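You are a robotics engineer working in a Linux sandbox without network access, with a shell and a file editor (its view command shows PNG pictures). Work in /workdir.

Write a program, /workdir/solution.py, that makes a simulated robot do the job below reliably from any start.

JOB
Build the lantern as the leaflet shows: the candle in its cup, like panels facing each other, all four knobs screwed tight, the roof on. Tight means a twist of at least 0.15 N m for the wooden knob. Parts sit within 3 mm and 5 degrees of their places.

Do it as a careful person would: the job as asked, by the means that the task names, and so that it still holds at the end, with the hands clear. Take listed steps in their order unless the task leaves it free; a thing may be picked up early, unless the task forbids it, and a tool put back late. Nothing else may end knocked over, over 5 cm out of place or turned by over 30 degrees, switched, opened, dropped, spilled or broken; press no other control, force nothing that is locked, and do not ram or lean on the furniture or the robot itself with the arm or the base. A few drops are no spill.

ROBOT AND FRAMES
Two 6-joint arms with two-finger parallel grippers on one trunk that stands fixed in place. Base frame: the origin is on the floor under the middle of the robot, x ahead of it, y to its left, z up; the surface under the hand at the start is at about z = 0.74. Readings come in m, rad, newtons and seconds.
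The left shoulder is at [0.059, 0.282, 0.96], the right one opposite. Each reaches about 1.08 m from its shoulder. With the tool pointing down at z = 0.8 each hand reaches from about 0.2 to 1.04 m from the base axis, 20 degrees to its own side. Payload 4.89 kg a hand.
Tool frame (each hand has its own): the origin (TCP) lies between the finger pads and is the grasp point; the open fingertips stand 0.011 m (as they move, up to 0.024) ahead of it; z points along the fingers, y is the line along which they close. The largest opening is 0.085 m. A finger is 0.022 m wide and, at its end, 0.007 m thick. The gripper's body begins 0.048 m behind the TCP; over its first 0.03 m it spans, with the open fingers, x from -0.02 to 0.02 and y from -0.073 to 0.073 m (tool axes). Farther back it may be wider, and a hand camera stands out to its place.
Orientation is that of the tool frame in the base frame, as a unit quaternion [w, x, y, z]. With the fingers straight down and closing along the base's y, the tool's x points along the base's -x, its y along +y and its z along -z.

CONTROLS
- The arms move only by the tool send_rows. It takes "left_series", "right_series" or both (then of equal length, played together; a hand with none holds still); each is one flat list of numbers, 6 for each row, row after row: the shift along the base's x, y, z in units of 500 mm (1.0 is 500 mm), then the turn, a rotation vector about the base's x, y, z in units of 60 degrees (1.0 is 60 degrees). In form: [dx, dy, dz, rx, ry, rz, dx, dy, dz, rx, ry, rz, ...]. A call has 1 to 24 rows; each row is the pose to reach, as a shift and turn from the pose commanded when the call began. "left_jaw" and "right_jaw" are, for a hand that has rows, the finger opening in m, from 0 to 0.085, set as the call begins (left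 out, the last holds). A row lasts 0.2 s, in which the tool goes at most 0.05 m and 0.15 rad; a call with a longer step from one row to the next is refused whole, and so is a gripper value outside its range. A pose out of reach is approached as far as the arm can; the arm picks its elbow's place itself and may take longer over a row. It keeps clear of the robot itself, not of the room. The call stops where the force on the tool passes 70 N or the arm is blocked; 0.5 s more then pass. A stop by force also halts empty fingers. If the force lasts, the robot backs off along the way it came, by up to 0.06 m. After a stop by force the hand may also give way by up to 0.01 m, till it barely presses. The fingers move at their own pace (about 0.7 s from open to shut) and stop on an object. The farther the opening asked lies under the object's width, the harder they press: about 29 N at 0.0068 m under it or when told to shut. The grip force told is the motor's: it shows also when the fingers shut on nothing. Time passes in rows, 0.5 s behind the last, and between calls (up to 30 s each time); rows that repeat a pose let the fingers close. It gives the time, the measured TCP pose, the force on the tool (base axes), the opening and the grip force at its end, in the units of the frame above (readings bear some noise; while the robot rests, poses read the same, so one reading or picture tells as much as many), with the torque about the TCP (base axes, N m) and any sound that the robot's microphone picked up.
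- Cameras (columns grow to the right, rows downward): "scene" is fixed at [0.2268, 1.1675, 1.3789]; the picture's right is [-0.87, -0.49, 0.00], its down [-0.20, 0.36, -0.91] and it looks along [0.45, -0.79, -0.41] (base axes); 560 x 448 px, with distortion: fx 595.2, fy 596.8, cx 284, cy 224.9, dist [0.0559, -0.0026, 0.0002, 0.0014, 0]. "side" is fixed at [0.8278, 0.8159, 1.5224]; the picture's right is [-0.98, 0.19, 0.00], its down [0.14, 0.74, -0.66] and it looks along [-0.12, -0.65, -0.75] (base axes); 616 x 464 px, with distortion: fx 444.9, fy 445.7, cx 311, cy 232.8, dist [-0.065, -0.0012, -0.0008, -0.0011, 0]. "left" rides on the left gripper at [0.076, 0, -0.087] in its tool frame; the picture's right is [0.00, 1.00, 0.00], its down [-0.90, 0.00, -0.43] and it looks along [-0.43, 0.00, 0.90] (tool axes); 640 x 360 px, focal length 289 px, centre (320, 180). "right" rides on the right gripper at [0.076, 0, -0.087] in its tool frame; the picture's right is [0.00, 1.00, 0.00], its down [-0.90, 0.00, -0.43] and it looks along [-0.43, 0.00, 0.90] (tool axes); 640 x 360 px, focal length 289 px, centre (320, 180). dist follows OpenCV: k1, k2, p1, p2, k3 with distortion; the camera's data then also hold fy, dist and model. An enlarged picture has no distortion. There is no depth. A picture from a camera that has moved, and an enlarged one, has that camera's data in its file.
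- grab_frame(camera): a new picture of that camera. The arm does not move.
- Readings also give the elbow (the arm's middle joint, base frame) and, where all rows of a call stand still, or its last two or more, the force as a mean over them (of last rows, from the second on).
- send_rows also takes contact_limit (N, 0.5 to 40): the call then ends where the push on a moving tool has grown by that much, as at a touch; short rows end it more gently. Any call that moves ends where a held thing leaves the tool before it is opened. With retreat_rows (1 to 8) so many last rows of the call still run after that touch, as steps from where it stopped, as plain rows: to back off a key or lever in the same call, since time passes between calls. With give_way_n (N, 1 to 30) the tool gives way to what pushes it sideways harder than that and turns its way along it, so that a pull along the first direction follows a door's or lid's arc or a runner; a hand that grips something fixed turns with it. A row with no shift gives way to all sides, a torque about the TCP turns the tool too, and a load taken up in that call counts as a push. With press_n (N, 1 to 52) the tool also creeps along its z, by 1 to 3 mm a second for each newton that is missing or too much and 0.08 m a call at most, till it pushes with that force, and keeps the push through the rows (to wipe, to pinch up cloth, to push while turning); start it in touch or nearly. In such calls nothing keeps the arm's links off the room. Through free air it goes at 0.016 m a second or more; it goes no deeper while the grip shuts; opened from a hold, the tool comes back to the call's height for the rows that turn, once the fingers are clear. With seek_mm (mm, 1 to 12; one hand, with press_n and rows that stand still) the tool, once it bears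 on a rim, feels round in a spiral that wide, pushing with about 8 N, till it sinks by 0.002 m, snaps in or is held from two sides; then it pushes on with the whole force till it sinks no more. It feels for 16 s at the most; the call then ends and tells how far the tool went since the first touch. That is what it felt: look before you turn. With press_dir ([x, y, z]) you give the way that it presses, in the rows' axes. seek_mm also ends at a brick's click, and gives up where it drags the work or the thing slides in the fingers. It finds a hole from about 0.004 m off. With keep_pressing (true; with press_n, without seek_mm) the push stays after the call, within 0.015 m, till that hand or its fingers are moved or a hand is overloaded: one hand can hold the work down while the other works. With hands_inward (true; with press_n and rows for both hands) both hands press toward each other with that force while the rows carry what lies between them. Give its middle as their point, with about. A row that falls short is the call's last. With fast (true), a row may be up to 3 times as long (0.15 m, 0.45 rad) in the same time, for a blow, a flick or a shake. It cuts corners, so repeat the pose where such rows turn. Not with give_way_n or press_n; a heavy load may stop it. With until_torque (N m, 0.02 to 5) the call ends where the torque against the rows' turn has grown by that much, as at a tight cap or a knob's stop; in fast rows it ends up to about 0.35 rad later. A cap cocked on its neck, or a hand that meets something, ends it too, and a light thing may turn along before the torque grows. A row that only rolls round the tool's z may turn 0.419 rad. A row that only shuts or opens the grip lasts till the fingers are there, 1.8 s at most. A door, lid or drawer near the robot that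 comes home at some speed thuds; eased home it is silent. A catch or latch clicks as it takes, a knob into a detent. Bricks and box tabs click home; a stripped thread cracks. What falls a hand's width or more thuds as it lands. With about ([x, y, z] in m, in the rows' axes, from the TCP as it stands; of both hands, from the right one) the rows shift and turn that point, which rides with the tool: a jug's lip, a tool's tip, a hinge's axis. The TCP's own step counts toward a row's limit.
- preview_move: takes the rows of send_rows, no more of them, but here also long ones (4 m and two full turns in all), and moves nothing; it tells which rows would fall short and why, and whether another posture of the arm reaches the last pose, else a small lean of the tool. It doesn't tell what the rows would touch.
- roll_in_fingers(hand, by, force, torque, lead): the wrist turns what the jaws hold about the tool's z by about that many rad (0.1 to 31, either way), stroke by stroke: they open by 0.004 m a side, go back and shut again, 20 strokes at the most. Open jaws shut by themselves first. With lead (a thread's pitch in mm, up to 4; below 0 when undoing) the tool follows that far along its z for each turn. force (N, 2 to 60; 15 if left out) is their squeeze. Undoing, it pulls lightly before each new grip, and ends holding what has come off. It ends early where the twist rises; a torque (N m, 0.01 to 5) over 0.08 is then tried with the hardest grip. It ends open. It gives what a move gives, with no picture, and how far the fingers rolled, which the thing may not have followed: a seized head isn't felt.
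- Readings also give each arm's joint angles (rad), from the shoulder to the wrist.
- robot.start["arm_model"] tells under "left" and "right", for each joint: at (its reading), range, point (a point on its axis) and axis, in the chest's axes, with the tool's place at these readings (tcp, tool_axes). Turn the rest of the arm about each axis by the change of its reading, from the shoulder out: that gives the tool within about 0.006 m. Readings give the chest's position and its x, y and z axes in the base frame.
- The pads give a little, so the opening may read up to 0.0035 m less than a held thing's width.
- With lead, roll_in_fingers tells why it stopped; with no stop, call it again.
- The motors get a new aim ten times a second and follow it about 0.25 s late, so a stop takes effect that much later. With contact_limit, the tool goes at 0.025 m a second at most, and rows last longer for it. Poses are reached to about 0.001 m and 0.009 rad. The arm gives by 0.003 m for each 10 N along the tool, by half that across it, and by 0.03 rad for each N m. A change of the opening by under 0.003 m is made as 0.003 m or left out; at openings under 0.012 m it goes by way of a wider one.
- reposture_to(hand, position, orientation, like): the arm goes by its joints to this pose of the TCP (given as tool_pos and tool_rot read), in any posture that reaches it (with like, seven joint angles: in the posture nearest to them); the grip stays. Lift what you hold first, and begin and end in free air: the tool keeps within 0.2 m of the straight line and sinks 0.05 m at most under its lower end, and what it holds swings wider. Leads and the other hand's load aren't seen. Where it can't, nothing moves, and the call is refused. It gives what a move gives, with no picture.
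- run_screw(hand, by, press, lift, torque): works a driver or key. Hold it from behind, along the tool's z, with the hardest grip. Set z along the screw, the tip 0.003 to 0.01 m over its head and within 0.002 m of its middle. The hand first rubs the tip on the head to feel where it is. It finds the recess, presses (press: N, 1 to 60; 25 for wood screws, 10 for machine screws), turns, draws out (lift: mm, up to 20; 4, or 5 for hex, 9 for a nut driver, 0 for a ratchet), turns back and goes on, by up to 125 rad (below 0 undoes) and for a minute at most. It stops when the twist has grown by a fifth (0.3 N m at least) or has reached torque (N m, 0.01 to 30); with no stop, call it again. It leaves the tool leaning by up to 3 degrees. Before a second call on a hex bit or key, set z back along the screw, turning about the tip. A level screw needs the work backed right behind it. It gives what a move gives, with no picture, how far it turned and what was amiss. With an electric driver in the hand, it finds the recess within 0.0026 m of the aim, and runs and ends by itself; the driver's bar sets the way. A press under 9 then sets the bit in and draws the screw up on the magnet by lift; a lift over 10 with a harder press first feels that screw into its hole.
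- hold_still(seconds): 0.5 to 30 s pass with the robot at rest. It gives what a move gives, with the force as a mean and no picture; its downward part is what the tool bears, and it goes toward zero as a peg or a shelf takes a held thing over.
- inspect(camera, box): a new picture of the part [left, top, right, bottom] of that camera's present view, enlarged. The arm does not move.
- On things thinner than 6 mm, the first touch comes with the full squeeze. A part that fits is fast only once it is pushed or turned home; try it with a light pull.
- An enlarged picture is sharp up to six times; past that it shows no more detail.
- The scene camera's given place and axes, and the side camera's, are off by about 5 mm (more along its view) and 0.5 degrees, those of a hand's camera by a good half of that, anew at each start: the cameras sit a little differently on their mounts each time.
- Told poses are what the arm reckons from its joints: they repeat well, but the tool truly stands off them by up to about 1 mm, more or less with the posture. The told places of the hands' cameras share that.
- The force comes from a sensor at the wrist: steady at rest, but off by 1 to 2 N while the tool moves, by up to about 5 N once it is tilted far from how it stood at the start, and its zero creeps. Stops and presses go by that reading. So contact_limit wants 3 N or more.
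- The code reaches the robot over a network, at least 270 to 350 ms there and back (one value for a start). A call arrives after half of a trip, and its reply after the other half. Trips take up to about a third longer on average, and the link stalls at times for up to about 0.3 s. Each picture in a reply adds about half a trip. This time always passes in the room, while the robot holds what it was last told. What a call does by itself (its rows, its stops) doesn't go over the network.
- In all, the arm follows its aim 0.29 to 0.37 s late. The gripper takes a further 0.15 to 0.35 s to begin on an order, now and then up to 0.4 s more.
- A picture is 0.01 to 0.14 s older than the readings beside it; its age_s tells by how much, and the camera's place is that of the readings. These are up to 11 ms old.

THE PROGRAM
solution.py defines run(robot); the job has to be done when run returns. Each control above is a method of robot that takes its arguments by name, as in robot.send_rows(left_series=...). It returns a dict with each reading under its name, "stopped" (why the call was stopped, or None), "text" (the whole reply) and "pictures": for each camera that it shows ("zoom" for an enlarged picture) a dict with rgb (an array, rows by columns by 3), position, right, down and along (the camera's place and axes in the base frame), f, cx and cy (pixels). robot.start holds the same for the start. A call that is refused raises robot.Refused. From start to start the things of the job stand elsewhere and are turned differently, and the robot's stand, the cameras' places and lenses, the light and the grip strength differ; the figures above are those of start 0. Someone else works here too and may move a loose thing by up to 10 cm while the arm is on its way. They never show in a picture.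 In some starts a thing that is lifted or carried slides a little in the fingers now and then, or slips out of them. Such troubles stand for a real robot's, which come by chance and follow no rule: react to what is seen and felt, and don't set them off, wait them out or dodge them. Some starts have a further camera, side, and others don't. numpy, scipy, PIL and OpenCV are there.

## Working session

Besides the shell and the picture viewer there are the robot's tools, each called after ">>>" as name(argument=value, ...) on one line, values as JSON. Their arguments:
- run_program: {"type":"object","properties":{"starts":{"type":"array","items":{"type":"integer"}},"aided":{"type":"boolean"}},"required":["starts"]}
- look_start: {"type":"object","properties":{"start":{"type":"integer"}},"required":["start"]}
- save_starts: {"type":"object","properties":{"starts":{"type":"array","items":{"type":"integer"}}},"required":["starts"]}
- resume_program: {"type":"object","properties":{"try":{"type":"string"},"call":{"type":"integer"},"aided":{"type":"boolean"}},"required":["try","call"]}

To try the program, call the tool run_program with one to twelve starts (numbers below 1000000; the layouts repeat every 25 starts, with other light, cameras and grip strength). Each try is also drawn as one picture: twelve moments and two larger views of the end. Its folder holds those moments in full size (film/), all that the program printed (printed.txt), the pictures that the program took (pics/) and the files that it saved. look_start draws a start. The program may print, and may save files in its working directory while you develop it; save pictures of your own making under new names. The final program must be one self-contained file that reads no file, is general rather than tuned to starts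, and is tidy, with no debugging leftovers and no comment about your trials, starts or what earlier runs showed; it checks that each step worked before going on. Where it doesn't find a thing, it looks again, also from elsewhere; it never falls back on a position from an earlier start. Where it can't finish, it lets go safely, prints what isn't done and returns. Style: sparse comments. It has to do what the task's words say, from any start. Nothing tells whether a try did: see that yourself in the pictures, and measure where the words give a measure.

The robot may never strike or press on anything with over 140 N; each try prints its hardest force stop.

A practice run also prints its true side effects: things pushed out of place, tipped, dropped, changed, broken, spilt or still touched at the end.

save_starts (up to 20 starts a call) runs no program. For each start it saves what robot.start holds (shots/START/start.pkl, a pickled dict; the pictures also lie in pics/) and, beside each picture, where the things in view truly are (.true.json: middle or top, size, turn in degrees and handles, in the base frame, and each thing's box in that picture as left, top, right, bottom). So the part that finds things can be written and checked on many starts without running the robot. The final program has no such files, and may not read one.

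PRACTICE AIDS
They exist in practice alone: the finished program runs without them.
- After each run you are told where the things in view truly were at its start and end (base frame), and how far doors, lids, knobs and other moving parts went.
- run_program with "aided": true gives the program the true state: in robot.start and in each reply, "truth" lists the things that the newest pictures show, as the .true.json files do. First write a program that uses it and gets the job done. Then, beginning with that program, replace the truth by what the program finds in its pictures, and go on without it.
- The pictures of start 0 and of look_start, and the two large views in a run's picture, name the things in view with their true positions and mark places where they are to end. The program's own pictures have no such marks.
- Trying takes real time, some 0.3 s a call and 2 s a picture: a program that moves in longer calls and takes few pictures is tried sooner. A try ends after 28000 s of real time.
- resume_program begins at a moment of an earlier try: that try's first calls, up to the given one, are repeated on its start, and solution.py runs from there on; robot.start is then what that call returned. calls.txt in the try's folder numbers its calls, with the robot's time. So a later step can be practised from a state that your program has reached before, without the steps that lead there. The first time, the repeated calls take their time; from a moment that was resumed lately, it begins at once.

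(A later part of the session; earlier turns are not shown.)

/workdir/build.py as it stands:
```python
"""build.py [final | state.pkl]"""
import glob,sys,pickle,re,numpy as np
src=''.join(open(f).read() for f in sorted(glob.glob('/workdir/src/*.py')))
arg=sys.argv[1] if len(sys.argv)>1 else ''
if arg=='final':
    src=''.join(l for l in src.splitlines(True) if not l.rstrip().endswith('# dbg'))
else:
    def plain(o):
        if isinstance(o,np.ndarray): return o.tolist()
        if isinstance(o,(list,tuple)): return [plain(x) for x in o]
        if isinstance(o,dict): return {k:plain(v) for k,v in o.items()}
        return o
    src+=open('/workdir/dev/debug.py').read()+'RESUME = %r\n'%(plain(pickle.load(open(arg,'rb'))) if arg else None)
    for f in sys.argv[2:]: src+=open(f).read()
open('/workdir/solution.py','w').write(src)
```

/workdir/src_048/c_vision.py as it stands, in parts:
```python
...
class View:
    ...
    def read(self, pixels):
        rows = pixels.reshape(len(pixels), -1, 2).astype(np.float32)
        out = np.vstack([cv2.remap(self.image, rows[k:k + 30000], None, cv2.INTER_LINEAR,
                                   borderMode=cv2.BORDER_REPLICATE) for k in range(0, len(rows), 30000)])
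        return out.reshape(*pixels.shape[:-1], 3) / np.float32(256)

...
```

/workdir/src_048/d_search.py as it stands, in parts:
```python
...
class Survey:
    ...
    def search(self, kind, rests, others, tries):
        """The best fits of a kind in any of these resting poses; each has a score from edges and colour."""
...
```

```bash
cd /workdir && python3 build.py; cat dev/griptest.py | head -60; cat dev/gripset.py | head -50
```

```text
src=open('/workdir/dev/gripset.py').read().split("if __name__")[0]; exec(src)
def panel(sp,n):
    half = np.array([(44.2, 0, 0), (46.5, 0, 2.3), (46.5, 0, PANEL_HEIGHT - 2.3), (44.2, 0, PANEL_HEIGHT)])
    layers = [np.vstack([half, half[::-1] * [-1, 1, 1]]) + [0, y, 0] for y in np.linspace(-3,3,n+3)]
    across = [edge for a, b in zip(layers[1:-2], layers[2:-1]) for edge in zip(a, b)]
    return Shape([np.vstack([layers[0],layers[-1]])], loop(layers[0]) + loop(layers[-1]) + across, spacing=sp, period=180)
SP=np.array([0.004, 0.002, 0.008, 0.02, 0.01, 0.02])
C=[c for run in ('014_start1','014_start2','014_start5','014_start8','011_start24','011_start7') for c in cases(run,('arched panel','crossed panel'))]
sh=panel(10,8)
for c in C:
    V=[v.in_tool() for v in c['views'][1:]]; t0=time.time()
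    fits=[Fit(V,sh,shift(x*MM,0,z*MM)@c['grip'],SP,reach=1.2*MM,prior=c['grip']) for z in range(-8,9,2) for x in (-2.3,0,2.3)]
    fits.sort(key=lambda f:-f.quality); out=[];seen=[]
    for f in fits:
        o=offset(c['grip'],f.pose)
        if all(norm(o[:3]-s[:3])>0.7*MM for s in seen): seen.append(o); out.append('[x%.1f z%.1f t%.1f q%.2f]'%(o[0]/MM,o[2]/MM,o[4]/DEG,f.quality))
    print(c['run'][3:],c['n'],c['kind'].name[:3],'dz %.1f'%(c['dz']+1.5),*out[:3],'%.1fs'%(time.time()-t0))
exec(open('/workdir/dev/common.py').read())
import re
KINDS={k.name:k for k in STEPS}
def nums(s): return [float(x) for x in re.findall(r'-?\d+\.?\d*',s)]
def cases(run,names):
    """first aim of each part: kind, prior grip, views, true z slide"""
    P=callpics(run); M=mounts(run); cur=None
    for l in open(f'/workdir/runs/{run}/log.txt'):
        w=l.split()
        if len(w)<3: continue
        n=int(w[0][1:]) if w[0][0]=='#' else 0
        if w[1]=='plan':
            name=' '.join(w[2:[i for i,x in enumerate(w) if x in HANDS][0]]); hand=[x for x in w if x in HANDS][0]
            cur=dict(run=run,kind=KINDS[name],hand=hand,tilt=nums(l.split('(')[1])[4],staged=nums(l.split('(')[2])[2]<(865 if name not in('cup','candle','post') else 770))
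        elif cur is None: continue
        elif w[1] in 'LR': cur['tcp']=nums(l.split('(')[1].split(')')[0]); cur['w']=float(re.search(r' w([\d.]+)',l).group(1))
        elif w[1]=='measure': cur['thing']=nums(l.split('(')[1].split(')')[0])
        elif w[1]=='width': cur['pick']=cur['tcp']
        elif w[1]=='grip' and 'n' not in cur:
            cur['n']=n; k=n
            while 'zoom' in P[k]: k-=1
            cur['views']=[View(loadpic(P[j]),M[cur['hand']],cur['w']*MM) for j in range(k,n+1)]
        elif w[1]=='lowered' and 'seat' not in cur and nums(l.split('<')[1])[2]<9: cur['seat']=cur['tcp']
        elif w[1]=='check' and cur['kind'].name in names and cur['tilt']<1 and 'seat' in cur:
            K=cur['kind']; t,p=cur['thing'],cur['pick']
            g=inv(at(p[0]*MM,p[1]*MM,p[3],p[2]*MM)@rot_x(np.pi))@at(t[0]*MM,t[1]*MM,t[3],t[2]*MM)
            cur['grip']=moved(g,-np.r_[0,g[1,3],0,0,0,0]*(K is not FRAME))
            cur['dz']=cur['seat'][2]-741.2-STEPS[K].seats[0][2,3]/MM-(6 if K is KNOB else 0)-g[2,3]/MM
            yield cur
if __name__=='__main__':
    for run in ('014_start1','014_start2','014_start5','014_start8'):
        for c in cases(run,KINDS):
            print(run,c['n'],c['kind'].name,'dz %.1f'%c['dz'],(c['grip'][:3,3]/MM).round(1))
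```

>>> run_program(starts=[123,124])

```text
start 123: the program ran to its end; ended at 2268 s after 706 calls; force stops 0; side effects: none; picture: runs/049_start123/film.png
truly, at the start (base frame, m): lantern base middle [0.849, 0.013, 0.815], turned -178.0 degrees; candle cup middle [0.695, -0.046, 0.749], turned -98.0 degrees; flameless candle middle [0.77, -0.231, 0.778], turned -106.0 degrees; corner post middle [0.685, 0.209, 0.795], turned -88.0 degrees; corner post middle [0.812, 0.411, 0.795], turned -99.0 degrees; corner post middle [0.779, 0.346, 0.795], turned -78.0 degrees; corner post middle [0.913, 0.408, 0.795], turned -74.0 degrees; arched panel middle [0.762, 0.215, 0.799], turned -90.0 degrees; crossed panel middle [0.804, 0.215, 0.799], turned -90.0 degrees; arched panel middle [0.846, 0.215, 0.799], turned -90.0 degrees; crossed panel middle [0.888, 0.215, 0.799], turned -90.0 degrees; top frame middle [0.945, -0.188, 0.746], turned -114.0 degrees; lantern roof middle [1.051, -0.446, 0.771], turned 52.0 degrees; wooden knob middle [0.691, -0.466, 0.753], turned -150.0 degrees; wooden knob middle [0.689, -0.349, 0.753], turned -12.0 degrees; wooden knob middle [0.93, -0.362, 0.753], turned -71.0 degrees
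truly, at the end (base frame, m): lantern base middle [0.726, 0.013, 0.815], turned 168.0 degrees; candle cup middle [0.727, 0.014, 0.771], turned -94.0 degrees; flameless candle middle [0.728, 0.013, 0.804], turned -88.0 degrees; corner post middle [0.79, 0.055, 0.817], turned -102.0 degrees; corner post middle [0.661, -0.029, 0.817], turned -102.0 degrees; corner post middle [0.685, 0.078, 0.817], turned -102.0 degrees; corner post middle [0.768, -0.05, 0.817], turned -102.0 degrees; arched panel middle [0.738, 0.066, 0.819], turned 168.0 degrees; crossed panel middle [0.673, 0.024, 0.819], turned 78.0 degrees; arched panel middle [0.715, -0.039, 0.819], turned 168.0 degrees; crossed panel middle [0.779, 0.002, 0.819], turned -102.0 degrees; top frame middle [0.726, 0.013, 0.878], turned -102.0 degrees; lantern roof middle [0.727, 0.014, 0.908], turned 78.0 degrees; wooden knob middle [0.684, 0.077, 0.897], turned 4.0 degrees; wooden knob middle [0.662, -0.028, 0.897], turned 93.0 degrees; wooden knob middle [0.79, 0.055, 0.897], turned 45.0 degrees
Setback: a knob does not get tight
Setback: the knob is not where it was
Setback: the knob is not where it was
Setback: the knob is not where it was
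Setback: the knob is not where it was
The lantern is built.

start 124: the program ran to its end; ended at 1925 s after 570 calls; force stops 0; side effects: none; picture: runs/049_start124/film.png
truly, at the start (base frame, m): lantern base middle [0.928, -0.083, 0.815], turned -103.0 degrees; candle cup middle [0.66, -0.351, 0.749], turned -83.0 degrees; flameless candle middle [0.759, -0.1, 0.778], turned 88.0 degrees; corner post middle [0.668, 0.168, 0.795], turned -76.0 degrees; corner post middle [0.782, 0.29, 0.795], turned -108.0 degrees; corner post middle [0.881, 0.263, 0.795], turned -116.0 degrees; corner post middle [0.916, 0.206, 0.795], turned -74.0 degrees; arched panel middle [0.762, 0.115, 0.799], turned -90.0 degrees; crossed panel middle [0.804, 0.115, 0.799], turned -90.0 degrees; arched panel middle [0.846, 0.115, 0.799], turned -90.0 degrees; crossed panel middle [0.888, 0.115, 0.799], turned -90.0 degrees; top frame middle [0.806, -0.338, 0.746], turned -102.0 degrees; lantern roof middle [0.754, -0.544, 0.771], turned 37.0 degrees; wooden knob middle [1.116, -0.501, 0.753], turned -174.0 degrees; wooden knob middle [0.947, -0.329, 0.753], turned 169.0 degrees; wooden knob middle [0.964, -0.255, 0.753], turned 168.0 degrees
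truly, at the end (base frame, m): lantern base middle [0.667, -0.07, 0.815], turned -139.0 degrees; candle cup middle [0.666, -0.071, 0.771], turned -118.0 degrees; flameless candle middle [0.665, -0.071, 0.804], turned 53.0 degrees; corner post middle [0.672, 0.006, 0.817], turned -49.0 degrees; corner post middle [0.59, -0.065, 0.817], turned -139.0 degrees; corner post middle [0.661, -0.147, 0.817], turned -139.0 degrees; corner post middle [0.743, -0.076, 0.817], turned -139.0 degrees; arched panel middle [0.626, -0.105, 0.819], turned -49.0 degrees; crossed panel middle [0.631, -0.03, 0.819], turned 40.0 degrees; arched panel middle [0.708, -0.035, 0.819], turned -49.0 degrees; crossed panel middle [0.701, -0.112, 0.819], turned -139.0 degrees; top frame middle [0.667, -0.07, 0.878], turned -50.0 degrees; lantern roof middle [0.667, -0.071, 0.908], turned 131.0 degrees; wooden knob middle [0.743, -0.076, 0.897], turned -86.0 degrees; wooden knob middle [0.672, 0.006, 0.897], turned -82.0 degrees; wooden knob middle [0.591, -0.065, 0.897], turned -90.0 degrees
Setback: the lantern is not where it was
Setback: the lantern is not where it was
The lantern is built.
```

```bash
cd /workdir && grep -n "=====\|SETBACK" runs/049_start123/log.txt | tail -22; grep -n -B22 "SETBACK a knob does not" runs/049_start123/log.txt | cut -c1-240; echo; grep -n -B10 "SETBACK" runs/049_start124/log.txt | cut -c1-220
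```

```text
306:#201 ===== arched panel cpu 45 rss 315
341:#226 ===== arched panel cpu 47 rss 315
373:#251 ===== crossed panel cpu 49 rss 315
404:#275 ===== crossed panel cpu 51 rss 325
432:#296 ===== top frame cpu 53 rss 325
461:#317 ===== knob cpu 55 rss 325
501:#343 ===== knob cpu 57 rss 325
537:#367 ===== knob cpu 59 rss 325
564:#384 SETBACK a knob does not get tight
601:#422 ===== knob cpu 78 rss 325
609:#425 SETBACK the knob is not where it was
648:#465 ===== knob cpu 108 rss 325
663:#471 SETBACK the knob is not where it was
702:#511 ===== knob cpu 136 rss 325
710:#514 SETBACK the knob is not where it was
749:#554 ===== knob cpu 157 rss 325
757:#557 SETBACK the knob is not where it was
796:#597 ===== knob cpu 187 rss 325
829:#618 ===== knob cpu 191 rss 360
855:#636 ===== knob cpu 194 rss 360
892:#661 ===== knob cpu 195 rss 360
928:#685 ===== roof cpu 197 rss 360
542-#370   flipped 0.71 0.17
543-#370   flipped 0.71 0.45
544-#370   measure knob (786.3 -159.1 742.8|-4.3 t0.0) <-0.86 -0.45 1.08|0.02 -0.01 1.08> q 0.71 n 145
545-#371 R (786.6 -158.2 769.9|-139.8 t0.2) w40.8 F[0.3, -0.5, 0.0] T[0.08, 0.05, 0.02] rows 5 {'contact_limit': 6} (786.3 -159.1 770.3|-139.3 t0.0)
546-#372 R (786.6 -158.2 769.6|-139.3 t0.2) w24.8 F[0.1, -0.3, 0.3] T[0.07, -0.01, 0.02] rows 1 {'right_jaw': 0.0} (786.6 -158.2 769.9|-139.8 t0.2)
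547-#372   width 0.0248
548-#373 R (786.3 -158.4 795.2|-139.3 t0.2) w24.8 F[-0.2, -0.2, -0.6] T[0.05, 0.01, 0.01] rows 4 {} (786.6 -158.2 794.6|-139.3 t0.2)
549-#374 R (767.7 -50.2 944.3|-146.6 t0.3) w24.8 F[0.2, -0.3, -0.3] T[0.09, 0.02, 0.01] rows 22 {} (768.2 -49.9 944.2|-146.4 t0.3)
550-#375 R (768.3 -49.8 943.9|-146.6 t0.3) w24.8 F[-0.1, -0.5, -0.2] T[0.1, -0.01, 0.01] rows 1 {} (768.2 -49.9 944.2|-146.4 t0.3)
551-#376 R (768.3 -49.8 944.0|-146.6 t0.3) w24.8 F[0.2, -0.2, 0.1] T[0.04, 0.02, 0.02] rows 1 {} (768.3 -49.8 943.9|-146.6 t0.3)
552-#378   grip knob <-0.33 -0.00 0.62|0.03 -0.05 0.08> q 0.81 0.83 n 114
553-#378   lantern (724.6 13.5 741.8|-11.3 t0.2) <-0.97 -0.40 0.30|-0.03 0.07 0.09> q 0.61 n 596
554-#378   near <0.37 0.30 0.01|-0.00 -0.00 -0.00> q 0.80 n 48
555-#379 R (767.2 -49.8 931.0|-146.6 t0.3) w24.8 F[0.1, -0.2, 0.4] T[0.09, 0.02, 0.03] rows 3 {'contact_limit': 6} (767.7 -50.2 931.3|-146.6 t0.4)
556-#380 R (768.1 -50.5 924.0|-146.6 t0.3) w24.8 F[0.3, -0.3, 0.2] T[0.07, 0.06, 0.02] rows 2 {'contact_limit': 6} (767.8 -50.6 924.0|-146.6 t0.3)
557-#381 TEXT ["stopped in row 5 (right hand): the force on the tool changed by as much as was asked; the commanded pose now lies on the row's line, as far along as the tool got"]
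558-#381 R (767.2 -50.0 919.6|-146.6 t0.3) w24.8 F[-0.4, -0.3, -2.2] T[0.07, 0.1, 0.01] STOP[stopped in row 5 (right hand): the force on the tool changed by as much as was asked; the commanded pose now lies on the row's line, as far along a
559-#381   lowered <-0.44 0.11 0.46|0.07 -0.06 -0.40>
560-#382 TEXT ['heard: thud', 'fingers rolled: 2.967', 'strokes: 2', 'stopped: the grip shut on nothing']
561-#382 R (769.6 -51.4 919.5|-136.7 t0.6) w0.0 F[0.3, -0.1, 0.3] T[0.04, 0.05, 0.0] STOP[the grip shut on nothing] roll [ 0.0023 -0.0011  0.0338]
562-#383 R (769.4 -51.1 960.5|-136.7 t0.6) w0.0 F[0.3, -0.3, -0.8] T[0.06, 0.09, 0.01] rows 3 {} (769.6 -51.4 959.5|-136.7 t0.6)
563-#384 R (767.1 -49.9 963.9|-146.6 t0.2) w0.0 F[0.5, -0.3, -0.4] T[0.07, 0.08, 0.03] rows 2 {} (767.2 -50.0 964.6|-146.6 t0.3)
564:#384 SETBACK a knob does not get tight

527-#361 R (669.3 -148.2 916.9|143.7 t2.1) w38.4 F[-0.4, 0.1, -1.3] T[-0.03, -0.07, 0.03] roll [0.0004 0.0001 0.0328]
528-#362 R (668.9 -148.2 914.8|143.7 t0.2) w38.4 F[-0.5, 0.2, -1.0] T[-0.04, -0.08, 0.02] rows 1 {} (668.9 -148.3 915.1|143.7 t0.0)
529-#363 TEXT ['fingers rolled: 17.453', 'strokes: 7']
530-#363 R (669.6 -147.9 913.0|43.6 t0.1) w38.4 F[-1.3, 0.4, -0.6] T[-0.06, -0.18, 0.03] roll [0.0007 0.0004 0.0289]
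531-#364 R (669.4 -148.1 914.9|43.6 t0.1) w38.4 F[-0.5, -0.1, -0.6] T[0.02, -0.08, 0.02] rows 1 {} (668.9 -148.3 915.1|43.6 t0.0)
532-#365 TEXT ['fingers rolled: 8.674', 'strokes: 5', 'stopped: the twist at the wrist rose to the torque asked for']
533-#365 R (668.9 -148.6 915.4|121.1 t0.3) w38.0 F[0.2, 0.3, -1.2] T[-0.04, 0.03, 0.03] STOP[the twist at the wrist rose to the torque asked for] roll [ 0.     -0.0003  0.0313]
534-#366 R (668.8 -149.0 955.3|121.1 t0.3) w38.0 F[-1.2, 0.5, -1.1] T[-0.07, -0.17, 0.02] rows 3 {} (668.9 -148.6 955.4|121.1 t0.3)
535-#367 R (669.2 -148.4 963.1|176.2 t1.3) w38.0 F[-0.2, -0.1, -0.6] T[0.01, -0.04, 0.03] rows 9 {} (668.8 -148.2 962.9|176.4 t1.2)
536-#369   lantern (675.8 -72.4 741.0|39.1 t0.0) <-2.31 -5.53 0.87|-0.03 0.06 -2.57> q 0.36 n 585
537:#369 SETBACK the lantern is not where it was
--
643-#458 R (589.4 -65.7 915.3|-176.9 t0.7) w38.4 F[-0.5, 0.3, 0.1] T[-0.04, -0.09, 0.03] roll [-0.0005  0.      0.0311]
644-#459 R (589.5 -65.8 915.2|-176.9 t0.4) w38.4 F[0.2, 0.1, -0.8] T[-0.01, 0.01, 0.03] rows 1 {} (589.9 -65.7 915.2|-176.9 t0.0)
645-#460 TEXT ['fingers rolled: 17.977', 'strokes: 7']
646-#460 R (590.5 -65.2 913.7|53.4 t0.7) w38.4 F[-0.6, 0.4, 0.1] T[-0.07, -0.11, 0.05] roll [0.0006 0.0005 0.0295]
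647-#461 R (589.6 -65.9 914.6|53.4 t0.2) w38.4 F[-0.4, 0.2, 0.1] T[-0.04, -0.08, 0.04] rows 1 {} (589.9 -65.7 915.2|53.4 t0.0)
648-#462 TEXT ['fingers rolled: 8.221', 'strokes: 5', 'stopped: the twist at the wrist rose to the torque asked for']
649-#462 R (590.3 -65.1 915.6|163.6 t0.3) w38.0 F[-0.5, -0.3, -0.9] T[0.03, -0.08, 0.04] STOP[the twist at the wrist rose to the torque asked for] roll [0.0004 0.0006 0.0314]
650-#463 R (590.1 -65.0 955.3|163.6 t0.3) w38.0 F[-0.5, 0.5, -0.8] T[-0.08, -0.07, 0.03] rows 3 {} (590.3 -65.1 955.6|163.6 t0.3)
651-#464 R (589.9 -66.1 962.3|-144.1 t1.0) w38.0 F[-0.9, 0.1, -0.8] T[-0.01, -0.14, 0.05] rows 9 {} (589.7 -65.7 962.1|-144.4 t1.2)
652-#466   lantern (673.0 -71.7 740.4|35.8 t0.1) <-4.84 0.16 0.15|-0.10 0.09 -2.63> q 0.27 n 787
653:#466 SETBACK the lantern is not where it was
```

```bash
cd /workdir && sed -n 515,527p runs/049_start124/log.txt | cut -c1-240; echo; sed -n 630,643p runs/049_start124/log.txt | cut -c1-240; echo;  sed -n 565,800p runs/049_start123/log.txt | grep -v " [LR] (" | grep -v "slot" | cut -c1-200
```

```text
#356   grip knob <-0.21 -0.02 -0.00|0.27 -0.05 0.25> q 0.81 0.82 n 114
#356   lantern (678.1 -66.9 740.2|41.7 t0.1) <0.37 0.58 -0.39|-0.03 -0.00 -0.01> q 0.63 n 415
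#356   near <0.65 -0.18 -0.04|-0.00 -0.00 -0.00> q 0.89 n 48
#357 R (674.9 -143.0 929.4|176.8 t0.5) w24.8 F[-0.5, 0.9, -1.2] T[-0.12, -0.07, 0.03] rows 3 {'contact_limit': 6} (674.3 -143.1 929.3|176.9 t0.4)
#358 R (674.2 -143.7 922.1|176.8 t0.5) w24.8 F[-0.3, 0.3, -0.3] T[-0.04, -0.05, 0.03] rows 2 {'contact_limit': 6} (673.9 -143.9 922.4|176.8 t0.5)
#359 TEXT ["stopped in row 8 (right hand): the force on the tool changed by as much as was asked; the commanded pose now lies on the row's line, as far along as the tool got"]
#359 R (673.8 -143.5 918.4|176.8 t0.5) w24.8 F[0.1, 1.8, 0.1] T[-0.21, -0.01, 0.02] STOP[stopped in row 8 (right hand): the force on the tool changed by as much as was asked; the commanded pose now lies on the row's line, as far along as th
#359   lowered <-0.57 0.04 1.09|-0.29 -0.29 -0.13>
#360 TEXT ['the right tool went since the first touch: [-0.0051, -0.0046, -0.0002]', 'stopped in row 2 (right hand): it sank and bears again, or is held from two sides; the commanded pose is now the measured one']
#360 R (668.8 -148.2 917.9|176.4 t1.2) w24.8 F[-0.2, -0.2, -1.3] T[-0.12, 0.12, -0.02] STOP[stopped in row 2 (right hand): it sank and bears again, or is held from two sides; the commanded pose is now the measured one] rows 2 {'press_n': 8,
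#360   sought <-5.24 -4.78 0.59|-0.54 -0.97 -0.48>
#361 TEXT ['fingers rolled: 10.001', 'strokes: 5']
#361 R (669.3 -148.2 916.9|143.7 t2.1) w38.4 F[-0.4, 0.1, -1.3] T[-0.03, -0.07, 0.03] roll [0.0004 0.0001 0.0328]

#451 R (601.8 -63.4 944.1|-141.4 t0.5) w24.8 F[-0.1, 0.0, -0.7] T[-0.01, -0.04, 0.03] rows 1 {} (601.8 -63.3 944.1|-141.4 t0.5)
#453   grip knob <-0.13 0.01 -0.30|0.05 0.05 0.09> q 0.77 0.78 n 114
#453   lantern (677.8 -71.8 740.3|38.5 t0.1) <0.38 0.46 0.03|0.07 -0.03 0.17> q 0.55 n 576
#453   near <-0.05 -0.04 0.06|0.00 -0.00 0.00> q 0.83 n 48
#454 R (601.8 -62.1 929.9|-141.4 t0.4) w24.8 F[-0.5, 0.0, 0.1] T[0.0, -0.11, 0.04] rows 3 {'contact_limit': 6} (601.8 -62.5 930.1|-141.4 t0.5)
#455 R (601.9 -63.6 922.9|-141.5 t0.5) w24.8 F[-0.4, -0.1, -0.8] T[0.01, -0.07, 0.04] rows 2 {'contact_limit': 6} (601.7 -63.5 922.9|-141.4 t0.4)
#456 TEXT ["stopped in row 6 (right hand): the force on the tool changed by as much as was asked; the commanded pose now lies on the row's line, as far along as the tool got"]
#456 R (601.3 -63.3 919.2|-141.5 t0.4) w24.8 F[-0.1, -0.1, -0.5] T[0.02, 0.09, 0.06] STOP[stopped in row 6 (right hand): the force on the tool changed by as much as was asked; the commanded pose now lies on the row's line, as far along as t
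#456   lowered <-0.49 -0.17 1.00|-0.06 -0.03 -0.00>
#457 TEXT ['the right tool went since the first touch: [-0.0116, -0.0024, -0.002]']
#457 R (589.7 -65.7 917.1|-144.4 t1.2) w24.8 F[5.7, 4.1, 7.8] T[0.04, -0.15, 0.03] rows 2 {'press_n': 8, 'seek_mm': 4} (601.3 -63.3 919.2|-141.5 t0.4)
#457   sought <-11.73 -2.43 -1.10|0.22 -0.78 -2.90>
#458 TEXT ['fingers rolled: 10.001', 'strokes: 5']
#458 R (589.4 -65.7 915.3|-176.9 t0.7) w38.4 F[-0.5, 0.3, 0.1] T[-0.04, -0.09, 0.03] roll [-0.0005  0.      0.0311]

#422   lantern (724.5 13.6 741.3|-11.1 t0.2) <-0.09 0.12 -0.57|-0.05 0.18 0.18> q 0.47 n 3536
#422   found roof (1053.0 -445.9 741.0|51.9 t0.0) standing 0.54
#422   found knob (931.5 -362.1 741.4|-3.6 t0.0) standing 0.52
#422   found knob (763.9 -90.4 740.7|21.5 t0.0) standing 0.26
#422   found knob (763.8 -90.5 740.8|22.5 t0.0) standing 0.25
#422   check knob <-0.61 0.01 -1.14|-0.07 0.07 -0.95> q 0.16 0.16 n 584
#422   check knob <0.34 -1.84 0.90|0.04 -0.04 -5.95> q 0.18 0.19 n 308
#422   found knob (763.9 -90.4 740.7|21.5 t0.0) on_lantern 0.26
#422   found knob (763.8 -90.5 740.8|22.5 t0.0) on_lantern 0.25
#422   found knob (750.2 -96.3 753.8|165.5 t90.0) toppled 0.31
#422   found knob (763.9 -90.4 740.7|21.5 t0.0) toppled 0.26
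#422   found knob (763.8 -90.5 740.8|22.5 t0.0) toppled 0.25
#422   found knob (765.6 -79.2 753.3|167.8 t90.0) toppled 0.25
#422   found knob (763.1 -90.4 766.1|-157.5 t0.0) toppled 0.25
#422   found knob (760.9 -89.4 766.7|-152.0 t0.0) toppled 0.24
#422   found knob (750.2 -96.3 753.8|165.5 t90.0) perched 0.31
#422 ===== knob cpu 78 rss 325
#422 plan knob right (758.6 -97.9 771.4|-108.8 t22.5) -> (756.1 -219.9 770.0|45.0 t22.5) 2.36
#425   flipped 0.18 0.22
#425   flipped 0.22 0.21
#425   flipped 0.22 0.18
#425   flipped 0.22 0.19
#425   measure knob (762.2 -92.2 742.0|-19.5 t0.0) <12.05 4.12 -11.81|108.75 6.29 100.37> q 0.22 n 151
#425 SETBACK the knob is not where it was
#465   lantern (724.3 14.0 741.1|-11.4 t0.1) <-0.21 0.38 -0.19|-0.04 -0.08 -0.21> q 0.53 n 3351
#465   found roof (1052.3 -446.3 740.6|51.8 t0.0) standing 0.5
#465   found knob (931.6 -362.3 740.7|-5.0 t0.0) standing 0.55
#465   found knob (760.4 -89.2 740.7|29.9 t0.0) standing 0.34
#465   found knob (760.4 -89.3 740.7|-14.9 t0.0) standing 0.33
#465   check knob <-1.65 2.48 0.15|-0.01 -0.09 12.01> q 0.17 0.15 n 772
#465   check knob <1.04 -1.69 -0.11|0.05 0.01 18.50> q 0.15 0.14 n 751
#465   found knob (760.4 -89.2 740.7|29.9 t0.0) on_lantern 0.34
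#465   found knob (760.4 -89.3 740.7|-14.9 t0.0) on_lantern 0.33
#465   found knob (755.2 -78.8 754.2|62.8 t90.0) toppled 0.39
#465   found knob (766.3 -101.8 754.8|-15.6 t90.0) toppled 0.34
#465   found knob (760.4 -89.2 740.7|29.9 t0.0) toppled 0.34
#465   found knob (760.4 -89.3 740.7|-14.9 t0.0) toppled 0.33
#465   found knob (760.3 -90.0 766.1|-148.8 t0.0) toppled 0.32
#465   found knob (760.3 -90.1 766.1|-148.8 t0.0) toppled 0.32
#465   found knob (765.5 -99.1 746.9|123.3 t45.9) perched 0.44
#465 ===== knob cpu 108 rss 325
#465 plan knob right (755.1 -99.9 771.6|-98.0 t31.0) -> (757.2 -221.4 768.9|-22.0 t30.0) 2.5
#468   flipped 0.46 0.2
#468   flipped 0.46 0.22
#468   flipped 0.46 0.16
#468   flipped 0.46 0.2
#468   measure knob (765.9 -101.8 747.9|123.1 t51.4) <0.34 -2.68 0.99|-5.21 -2.15 -1.43> q 0.46 n 130
#468 plan knob right (770.6 -97.3 774.9|-99.3 t27.6) -> (760.0 -219.0 772.8|-45.0 t22.5) 2.38
#471   flipped 0.36 0.24
#471   flipped 0.36 0.28
#471   flipped 0.36 0.37
#471   flipped 0.36 0.24
#471   measure knob (768.2 -103.1 749.0|123.8 t55.6) <2.37 -1.33 1.10|-3.20 -2.79 1.51> q 0.36 n 143
#471 SETBACK the knob is not where it was
#511   lantern (725.1 13.3 740.5|-11.2 t0.1) <0.81 -0.70 -0.63|0.02 -0.13 0.16> q 0.45 n 2814
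#511   found roof (1052.2 -446.0 740.7|51.9 t0.0) standing 0.56
#511   found knob (931.4 -362.4 741.0|-3.9 t0.0) standing 0.53
#511   found knob (760.4 -91.1 742.5|28.2 t0.0) standing 0.32
#511   found knob (760.3 -91.0 742.4|28.9 t0.0) standing 0.31
#511   check knob <-1.01 -0.57 -1.02|-0.04 0.10 0.52> q 0.15 0.15 n 722
#511   check knob <1.85 -0.17 6.48|0.00 -0.03 4.55> q 0.15 0.15 n 589
#511   found knob (760.4 -91.1 742.5|28.2 t0.0) on_lantern 0.32
#511   found knob (760.3 -91.0 742.4|28.9 t0.0) on_lantern 0.31
#511   found knob (749.4 -97.1 755.2|-120.1 t90.0) toppled 0.34
#511   found knob (760.4 -91.1 742.5|28.2 t0.0) toppled 0.32
#511   found knob (760.3 -91.0 742.4|28.9 t0.0) toppled 0.31
#511   found knob (771.8 -85.1 754.8|1.4 t90.0) toppled 0.3
#511   found knob (760.3 -90.9 767.1|-151.0 t0.0) toppled 0.3
#511   found knob (760.3 -90.9 767.1|-151.2 t0.0) toppled 0.3
#511   found knob (749.4 -97.1 755.2|-120.1 t90.0) perched 0.34
#511 ===== knob cpu 136 rss 325
#511 plan knob right (757.9 -98.5 772.7|-107.6 t22.5) -> (756.1 -219.9 770.0|45.0 t22.5) 2.28
#514   flipped 0.18 0.22
#514   flipped 0.22 0.21
#514   flipped 0.22 0.22
#514   flipped 0.22 0.17
#514   measure knob (761.6 -92.7 743.1|-17.3 t0.0) <12.21 4.44 -12.11|108.81 9.59 101.05> q 0.22 n 152
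#514 SETBACK the knob is not where it was
#554   lantern (724.4 13.6 741.0|-11.2 t0.2) <-0.67 0.32 0.60|0.01 0.23 0.03> q 0.46 n 3542
#554   found roof (1053.0 -445.8 741.2|52.0 t0.0) standing 0.54
#554   found knob (931.3 -362.0 741.5|-3.3 t0.0) standing 0.53
#554   found knob (763.3 -86.8 740.4|13.7 t0.0) standing 0.24
#554   found knob (760.9 -90.0 741.9|25.2 t0.0) standing 0.24
#554   check knob <1.16 2.59 -0.45|0.04 -0.02 18.75> q 0.15 0.15 n 583
#554   check knob <2.33 -1.41 5.95|0.00 0.00 9.05> q 0.18 0.18 n 308
#554   found knob (763.3 -86.8 740.4|13.7 t0.0) on_lantern 0.24
#554   found knob (760.9 -90.0 741.9|25.2 t0.0) on_lantern 0.24
#554   found knob (749.7 -97.0 754.2|-176.3 t90.0) toppled 0.3
#554   found knob (746.7 -90.3 752.6|-157.3 t90.0) toppled 0.26
#554   found knob (760.8 -90.5 767.0|-155.3 t0.0) toppled 0.25
#554   found knob (763.3 -86.8 740.4|13.7 t0.0) toppled 0.24
#554   found knob (760.9 -90.0 741.9|25.2 t0.0) toppled 0.24
#554   found knob (763.4 -90.6 766.3|-164.6 t0.0) toppled 0.23
#554   found knob (749.7 -97.0 754.2|-176.3 t90.0) perched 0.3
#554 ===== knob cpu 157 rss 325
#554 plan knob right (758.1 -98.7 771.8|-109.7 t22.5) -> (756.1 -219.9 770.0|45.0 t22.5) 2.32
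#557   flipped 0.17 0.18
#557   flipped 0.17 0.18
#557   flipped 0.17 0.22
#557   flipped 0.22 0.24
#557   measure knob (758.4 -80.0 754.5|142.7 t90.0) <8.64 16.99 0.21|0.01 -0.01 -101.61> q 0.22 n 157
#557 SETBACK the knob is not where it was
#597   lantern (724.3 13.9 741.2|-11.4 t0.1) <-0.13 0.35 0.16|-0.05 -0.14 -0.19> q 0.51 n 3347
#597   found roof (1052.1 -446.0 740.9|51.6 t0.0) standing 0.48
#597   found knob (931.3 -362.3 741.2|-4.9 t0.0) standing 0.5
#597   found knob (760.0 -88.8 741.0|29.0 t0.0) standing 0.33
#597   found knob (760.0 -88.9 741.0|29.2 t0.0) standing 0.32
#597   check knob <-1.74 2.18 0.15|-0.01 -0.09 11.44> q 0.16 0.16 n 772
#597   check knob <1.28 -1.42 -0.26|0.06 -0.03 19.15> q 0.14 0.14 n 749
#597   found knob (760.0 -88.8 741.0|29.0 t0.0) on_lantern 0.33
#597   found knob (760.0 -88.9 741.0|29.2 t0.0) on_lantern 0.32
#597   found knob (749.4 -97.5 753.9|-117.2 t90.0) toppled 0.35
#597   found knob (760.0 -88.8 741.0|29.0 t0.0) toppled 0.33
#597   found knob (765.8 -101.8 754.5|-30.4 t90.0) toppled 0.33
#597   found knob (760.0 -88.9 741.0|29.2 t0.0) toppled 0.32
#597   found knob (760.0 -89.9 766.5|-148.4 t0.0) toppled 0.32
#597   found knob (760.0 -89.9 766.5|-148.5 t0.0) toppled 0.32
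#597   found knob (755.2 -84.1 765.4|69.7 t45.2) perched 0.47
#597 ===== knob cpu 187 rss 325
#597 plan knob right (754.6 -99.4 773.1|-96.8 t31.6) -> (759.8 -228.6 768.9|158.0 t30.0) 2.09
#600   flipped 0.7 0.25
#600   flipped 0.7 0.24
```

```bash
cd /workdir && cat > dev/knobs2.py <<'E'
import glob,re,numpy as np,sys
rows=[]
def tcp(l): return [float(x) for x in re.search(r'\((\S+) (\S+) (\S+)\|',l).groups()]
for d in sorted(glob.glob('/workdir/runs/0*_start*')):
    run=d.split('/')[-1]
    if int(run[:3])<int(sys.argv[1]): continue
    try: L=open(d+'/log.txt').read().splitlines()
    except: continue
    for i,l in enumerate(L):
        if '  lowered' in l and i+2<len(L) and ('fingers rolled' in L[i+1] or 'first touch' in L[i+1]):
            o=[float(x) for x in re.findall(r'-?\d+\.\d+',l)]
            w=max([k for k in range(i) if '  width' in L[k]],default=None)
            if w is None: continue
            pick=L[w-1]; tilt=float(re.search(r' t([\d.]+)\)',pick)[1])
            h=tcp(L[i-1])[2]-tcp(pick)[2]-150
            tot=0;n=0
            for x in L[i+1:i+22]:
                if '=====' in x or 'SETBACK' in x: break
                m=re.search(r'fingers rolled: ([\d.]+)',x)
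                if m: tot+=float(m[1]); n+=1; last=x
            F=[np.array(eval(re.search(r'F(\[.*?\])',x)[1])) for x in L[i-5:i] if ' F[' in x]
            g=[x for x in L[:i] if '  grip knob' in x][-1]; g=[float(x) for x in re.findall(r'-?\d+\.\d+',g)]
            rows.append((h,o[2],tot,'nothing' in last,'first touch' in L[i+1],run,l.split()[0],np.round(F[-1]-F[-2],1).tolist(),o[:2],g[2],tilt,re.search(r'row (\d+)',L[i-1])[1] if 'STOP' in L[i-1] else '-'))
rows.sort()
A=np.array([r[:3] for r in rows if not r[3] and r[10]<2])
print(len(rows)); print(np.percentile(A,[0,1,5,25,50,75,95,99,100],axis=0).round(2).T); print(np.corrcoef(A.T).round(2))
for r in rows:
    if r[3] or r[4] or r[0]>1.2 or r[0]<-2.5 or r[2]>39: print('h %.1f est %.1f tot %.1f'%r[:3],*r[3:])
E
python3 dev/knobs2.py 16
```

```text
274
[[-1.445e+02 -9.300e-01 -8.000e-01 -6.000e-01 -4.000e-01 -3.000e-01
   4.000e-01  1.930e+00  3.900e+00]
 [-1.080e+00 -7.300e-01 -3.100e-01  1.400e-01  4.300e-01  7.900e-01
   1.690e+00  2.630e+00  3.320e+00]
 [ 3.588e+01  3.593e+01  3.602e+01  3.611e+01  3.622e+01  3.632e+01
   3.842e+01  3.901e+01  3.938e+01]]
[[ 1.   -0.04  0.02]
 [-0.04  1.    0.29]
 [ 0.02  0.29  1.  ]]
h -144.5 est 1.1 tot 36.3 False False 027_start58 #428 [-0.3, -1.1, 0.1] [-0.01, -0.22] 0.25 1.4 6
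h -3.8 est 0.8 tot 38.0 False False 016_start9 #431 [1.1, -3.6, -2.7] [0.43, -0.47] -4.48 0.3 6
h -0.5 est 0.2 tot 39.1 False False 030_start82 #459 [-1.9, -0.7, -3.8] [-0.33, -0.58] -0.14 0.5 6
h -0.4 est 2.6 tot 36.2 False True 047_start111 #765 [-0.5, -0.1, 0.6] [-1.24, -0.03] -0.1 0.3 4
h -0.4 est 1.0 tot 36.1 False True 047_start113 #383 [-0.8, -0.1, 0.0] [-0.55, -0.0] 0.12 0.5 6
h -0.3 est 1.1 tot 36.1 False True 049_start124 #359 [0.4, 1.5, 0.4] [-0.57, 0.04] -0.0 0.3 8
h -0.3 est 1.0 tot 36.2 False True 049_start124 #456 [0.3, 0.0, 0.3] [-0.49, -0.17] -0.3 0.2 6
h 0.0 est 0.5 tot 3.0 True False 049_start123 #381 [-0.7, 0.0, -2.4] [-0.44, 0.11] 0.62 0.2 5
h 0.1 est 3.3 tot 36.1 False True 049_start123 #333 [0.3, 0.1, 1.0] [0.44, -0.02] -0.04 0.1 6
h 0.2 est 1.5 tot 39.2 False False 016_start18 #356 [-2.4, 0.1, -0.9] [-0.58, 0.33] -1.68 0.2 5
h 0.3 est 2.5 tot 2.6 True False 027_start63 #439 [0.1, 0.1, 0.9] [-0.46, -1.03] -0.67 0.4 7
h 0.4 est 3.3 tot 36.2 False True 047_start109 #363 [-0.2, -0.4, 0.3] [-0.1, -0.26] -0.01 0.4 6
h 0.5 est 1.8 tot 36.1 False True 047_start113 #410 [-1.6, -2.9, -0.2] [0.33, -0.55] 0.5 0.4 4
h 0.5 est 2.2 tot 6.1 True False 024_start32 #528 [-0.1, 0.2, 0.6] [-0.21, 0.19] -2.04 0.1 7
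h 1.3 est 2.2 tot 38.6 False False 024_start44 #407 [0.4, 0.4, -0.6] [0.09, 0.16] -0.74 0.3 5
h 1.3 est 2.3 tot 2.8 True False 041_start105 #416 [-1.7, -2.8, -0.1] [-0.47, -0.92] 0.17 0.2 5
h 1.4 est 2.3 tot 38.4 False False 027_start65 #506 [-0.4, 0.2, 0.4] [-0.69, -0.27] -1.24 0.3 4
h 1.4 est 0.8 tot 36.4 False False 016_start15 #392 [-1.2, 2.2, 0.2] [-0.69, 1.26] 0.93 0.3 6
h 1.9 est -0.8 tot 36.1 False False 049_start123 #358 [-0.1, 0.6, 0.4] [-0.08, 0.25] 2.45 0.3 8
h 2.0 est -0.0 tot 36.5 False False 029_start71 #407 [-0.5, 0.0, 0.8] [-0.54, 0.19] 2.61 0.3 6
h 2.3 est 1.9 tot 39.4 False False 029_start73 #633 [0.8, -1.7, -0.4] [0.54, -0.19] 1.12 0.3 6
h 3.9 est 0.7 tot 36.3 False False 049_start123 #652 [0.4, 0.6, 0.2] [-0.01, 0.23] 4.11 0.5 6
```

```bash
cd /workdir && grep -A12 -B7 "^#363 TEXT" runs/047_start109/log.txt | cut -c1-200 | head -24; echo; grep -B8 -A7 "^#333 TEXT" runs/049_start123/log.txt | cut -c1-200; echo; grep -B8 -A7 "^#765 TEXT" runs/047_start111/log.txt | cut -c1-200; ls runs/047_start109/*near* runs/049_start123/*near* | tail -12
```

```text
#357 R (651.3 9.2 943.7|-171.4 t0.4) w25.1 F[-0.1, -0.4, 0.2] T[0.08, -0.03, 0.0] rows 13 {} (651.3 9.2 944.5|-171.4 t0.4)
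#358 R (651.4 9.0 943.8|-171.4 t0.4) w25.1 F[-0.3, -0.4, 0.0] T[0.08, -0.03, 0.0] rows 1 {} (651.3 9.2 943.7|-171.4 t0.4)
#360   grip knob <0.42 0.12 -0.01|-1.09 -0.28 -0.14> q 0.80 0.85 n 114
#360   lantern (725.4 20.2 740.1|53.7 t0.1) <-2.12 -0.63 -1.04|-0.09 -0.00 0.09> q 0.58 n 415
#360   near <3.94 0.11 0.10|0.00 -0.00 0.00> q 0.80 n 48
#361 R (652.4 8.3 929.9|-171.4 t0.5) w25.1 F[0.7, -0.2, 0.5] T[0.05, 0.1, 0.01] rows 3 {'contact_limit': 6} (653.0 9.0 930.0|-171.3 t0.5)
#362 R (653.3 9.1 922.4|-171.4 t0.4) w25.1 F[0.1, 0.2, 1.3] T[0.0, 0.02, 0.03] rows 2 {'contact_limit': 6} (653.4 8.5 922.9|-171.4 t0.5)
#363 TEXT ["stopped in row 6 (right hand): the force on the tool changed by as much as was asked; the commanded pose now lies on the row's line, as far along as the tool got"]
#363 R (653.5 8.4 920.9|-171.4 t0.4) w25.1 F[-0.1, -0.2, 1.6] T[0.04, -0.01, 0.02] STOP[stopped in row 6 (right hand): the force on the tool changed by as much as was asked; the commanded pose now lie
#363   lowered <-0.10 -0.26 3.32|1.38 -0.07 0.02>
#364 TEXT ['the right tool went since the first touch: [-0.0047, -0.0015, -0.002]', 'stopped in row 2 (right hand): it sank and bears again, or is held from two sides; the commanded pose is now the me
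#364 R (648.8 6.8 918.8|-171.7 t0.9) w24.7 F[-1.6, -1.6, 1.0] T[0.07, 0.02, 0.02] STOP[stopped in row 2 (right hand): it sank and bears again, or is held from two sides; the commanded pose is now the 
#364   sought <-4.81 -1.59 1.23|1.95 -0.03 -0.32>
#365 TEXT ['fingers rolled: 10.001', 'strokes: 5']
#365 R (647.9 7.4 917.8|155.0 t1.4) w38.4 F[0.2, 0.6, 0.2] T[-0.06, 0.03, 0.0] roll [-0.0009  0.0001  0.0336]
#366 R (649.0 7.2 915.5|155.2 t0.2) w38.4 F[0.3, -0.1, -0.3] T[0.01, 0.05, 0.02] rows 1 {} (648.8 7.3 915.2|155.0 t0.0)
#367 TEXT ['fingers rolled: 17.453', 'strokes: 7']
#367 R (648.6 7.3 913.4|55.2 t0.5) w38.4 F[0.6, 0.1, 0.1] T[-0.01, 0.09, 0.02] roll [-0.0002  0.      0.0292]
#368 R (648.6 7.4 915.6|55.2 t0.3) w38.4 F[0.2, -0.2, -0.1] T[0.05, 0.02, -0.01] rows 1 {} (648.8 7.3 915.2|55.2 t0.0)
#369 TEXT ['fingers rolled: 8.709', 'strokes: 5', 'stopped: the twist at the wrist rose to the torque asked for']

#326 R (681.3 72.6 945.4|-144.7 t0.1) w24.8 F[-0.6, -1.1, -0.3] T[0.17, -0.05, 0.02] rows 19 {} (682.1 73.0 945.7|-144.7 t0.2)
#327 R (681.3 72.6 945.5|-144.8 t0.1) w24.8 F[-0.4, -1.0, -0.2] T[0.15, -0.04, 0.01] rows 1 {} (681.3 72.6 945.4|-144.7 t0.1)
#329   grip knob <1.17 0.03 -0.04|-0.28 0.22 -0.08> q 0.83 0.84 n 113
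#329   lantern (724.5 9.9 739.1|-9.7 t0.1) <-2.10 -1.22 -2.95|-0.01 -0.01 -0.03> q 0.44 n 424
#329   near <2.74 2.32 0.11|0.00 -0.00 -0.00> q 0.72 n 48
#330 R (683.4 75.6 929.2|-144.8 t0.1) w24.8 F[0.0, -0.7, 0.0] T[0.1, 0.02, 0.0] rows 3 {'contact_limit': 6} (683.5 74.6 928.8|-144.7 t0.1)
#331 R (684.2 74.7 922.0|-144.8 t0.1) w24.8 F[0.1, -0.3, 0.1] T[0.05, 0.04, 0.0] rows 2 {'contact_limit': 6} (684.0 74.8 922.2|-144.8 t0.1)
#332 R (684.2 74.7 922.0|-144.8 t0.1) w24.8 F[-0.1, -0.3, 0.2] T[0.06, 0.0, 0.01] rows 1 {'contact_limit': 4} (684.2 74.7 922.0|-144.8 t0.1)
#333 TEXT ["stopped in row 6 (right hand): the force on the tool changed by as much as was asked; the commanded pose now lies on the row's line, as far along as the tool got"]
#333 R (684.1 74.7 920.1|-144.8 t0.1) w24.8 F[0.2, -0.2, 1.2] T[0.06, 0.03, 0.01] STOP[stopped in row 6 (right hand): the force on the tool changed by as much as was asked; the commanded pose now lies
#333   lowered <0.44 -0.02 3.31|0.21 0.22 -0.02>
#334 TEXT ['the right tool went since the first touch: [-0.0015, 0.0029, -0.001]', 'stopped in row 2 (right hand): it sank and bears again, or is held from two sides; the commanded pose is now the mea
#334 R (682.5 77.5 919.0|-144.7 t0.6) w24.8 F[-1.0, -1.3, 1.0] T[0.14, 0.07, 0.05] STOP[stopped in row 2 (right hand): it sank and bears again, or is held from two sides; the commanded pose is now the
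#334   sought <-1.05 2.99 2.21|0.64 -0.00 0.09>
#335 TEXT ['fingers rolled: 10.001', 'strokes: 5']
#335 R (682.6 77.8 917.6|-178.1 t1.1) w38.4 F[0.1, -0.6, -0.4] T[0.11, 0.01, 0.03] roll [0.0003 0.0002 0.0342]

#758 R (628.3 -47.1 946.9|-171.6 t0.5) w24.8 F[0.5, -0.5, 1.0] T[0.08, 0.1, 0.06] rows 22 {} (628.5 -47.3 946.3|-171.8 t0.2)
#759 R (640.0 20.3 944.7|-175.3 t0.4) w24.8 F[0.4, -0.1, 0.7] T[0.01, 0.04, 0.04] rows 8 {} (639.9 20.5 945.0|-174.9 t0.2)
#760 R (639.9 20.1 944.7|-175.2 t0.4) w24.8 F[0.2, 0.0, 0.8] T[0.0, 0.03, 0.04] rows 1 {} (640.0 20.3 944.7|-175.3 t0.4)
#762   grip knob <-0.36 0.03 -0.10|-0.02 -0.01 -0.04> q 0.75 0.76 n 114
#762   lantern (712.8 27.2 739.8|50.0 t0.0) <-2.63 0.18 -1.83|0.01 0.02 -0.04> q 0.55 n 413
#762   near <3.71 -0.16 0.16|0.00 -0.00 0.00> q 0.78 n 48
#763 R (641.4 20.1 929.8|-175.2 t0.4) w24.8 F[0.3, 0.1, 1.2] T[-0.02, 0.06, 0.05] rows 3 {'contact_limit': 6} (640.3 20.4 929.7|-175.2 t0.4)
#764 R (639.8 20.0 921.9|-175.2 t0.4) w24.8 F[0.3, -0.2, 1.3] T[0.02, 0.07, 0.05] rows 2 {'contact_limit': 6} (640.4 20.1 921.8|-175.2 t0.4)
#765 TEXT ["stopped in row 4 (right hand): the force on the tool changed by as much as was asked; the commanded pose now lies on the row's line, as far along as the tool got"]
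#765 R (639.5 20.3 919.8|-175.2 t0.3) w24.8 F[-0.2, -0.3, 1.9] T[0.02, 0.06, 0.06] STOP[stopped in row 4 (right hand): the force on the tool changed by as much as was asked; the commanded pose now lie
#765   lowered <-1.24 -0.03 2.56|0.27 -0.01 -0.18>
#766 TEXT ['the right tool went since the first touch: [-0.0035, -0.0034, -0.0003]', 'stopped in row 2 (right hand): it sank and bears again, or is held from two sides; the commanded pose is now the m
#766 R (636.0 16.6 919.4|-175.2 t1.3) w24.8 F[0.2, 1.8, -0.6] T[-0.09, 0.12, 0.06] STOP[stopped in row 2 (right hand): it sank and bears again, or is held from two sides; the commanded pose is now the
#766   sought <-4.32 -3.49 2.16|0.76 -0.90 -0.18>
#767 TEXT ['fingers rolled: 10.001', 'strokes: 5']
#767 R (635.5 17.0 918.5|151.6 t1.9) w38.2 F[0.8, -0.4, 0.6] T[0.05, 0.14, 0.05] roll [-0.0004  0.0001  0.0346]
runs/049_start123/d0192_near.jpg
runs/049_start123/d0213_near.jpg
runs/049_start123/d0238_near.jpg
runs/049_start123/d0265_near.jpg
runs/049_start123/d0286_near.jpg
runs/049_start123/d0309_near.jpg
runs/049_start123/d0329_near.jpg
runs/049_start123/d0355_near.jpg
runs/049_start123/d0378_near.jpg
runs/049_start123/d0648_near.jpg
runs/049_start123/d0673_near.jpg
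runs/049_start123/d0697_near.jpg
```

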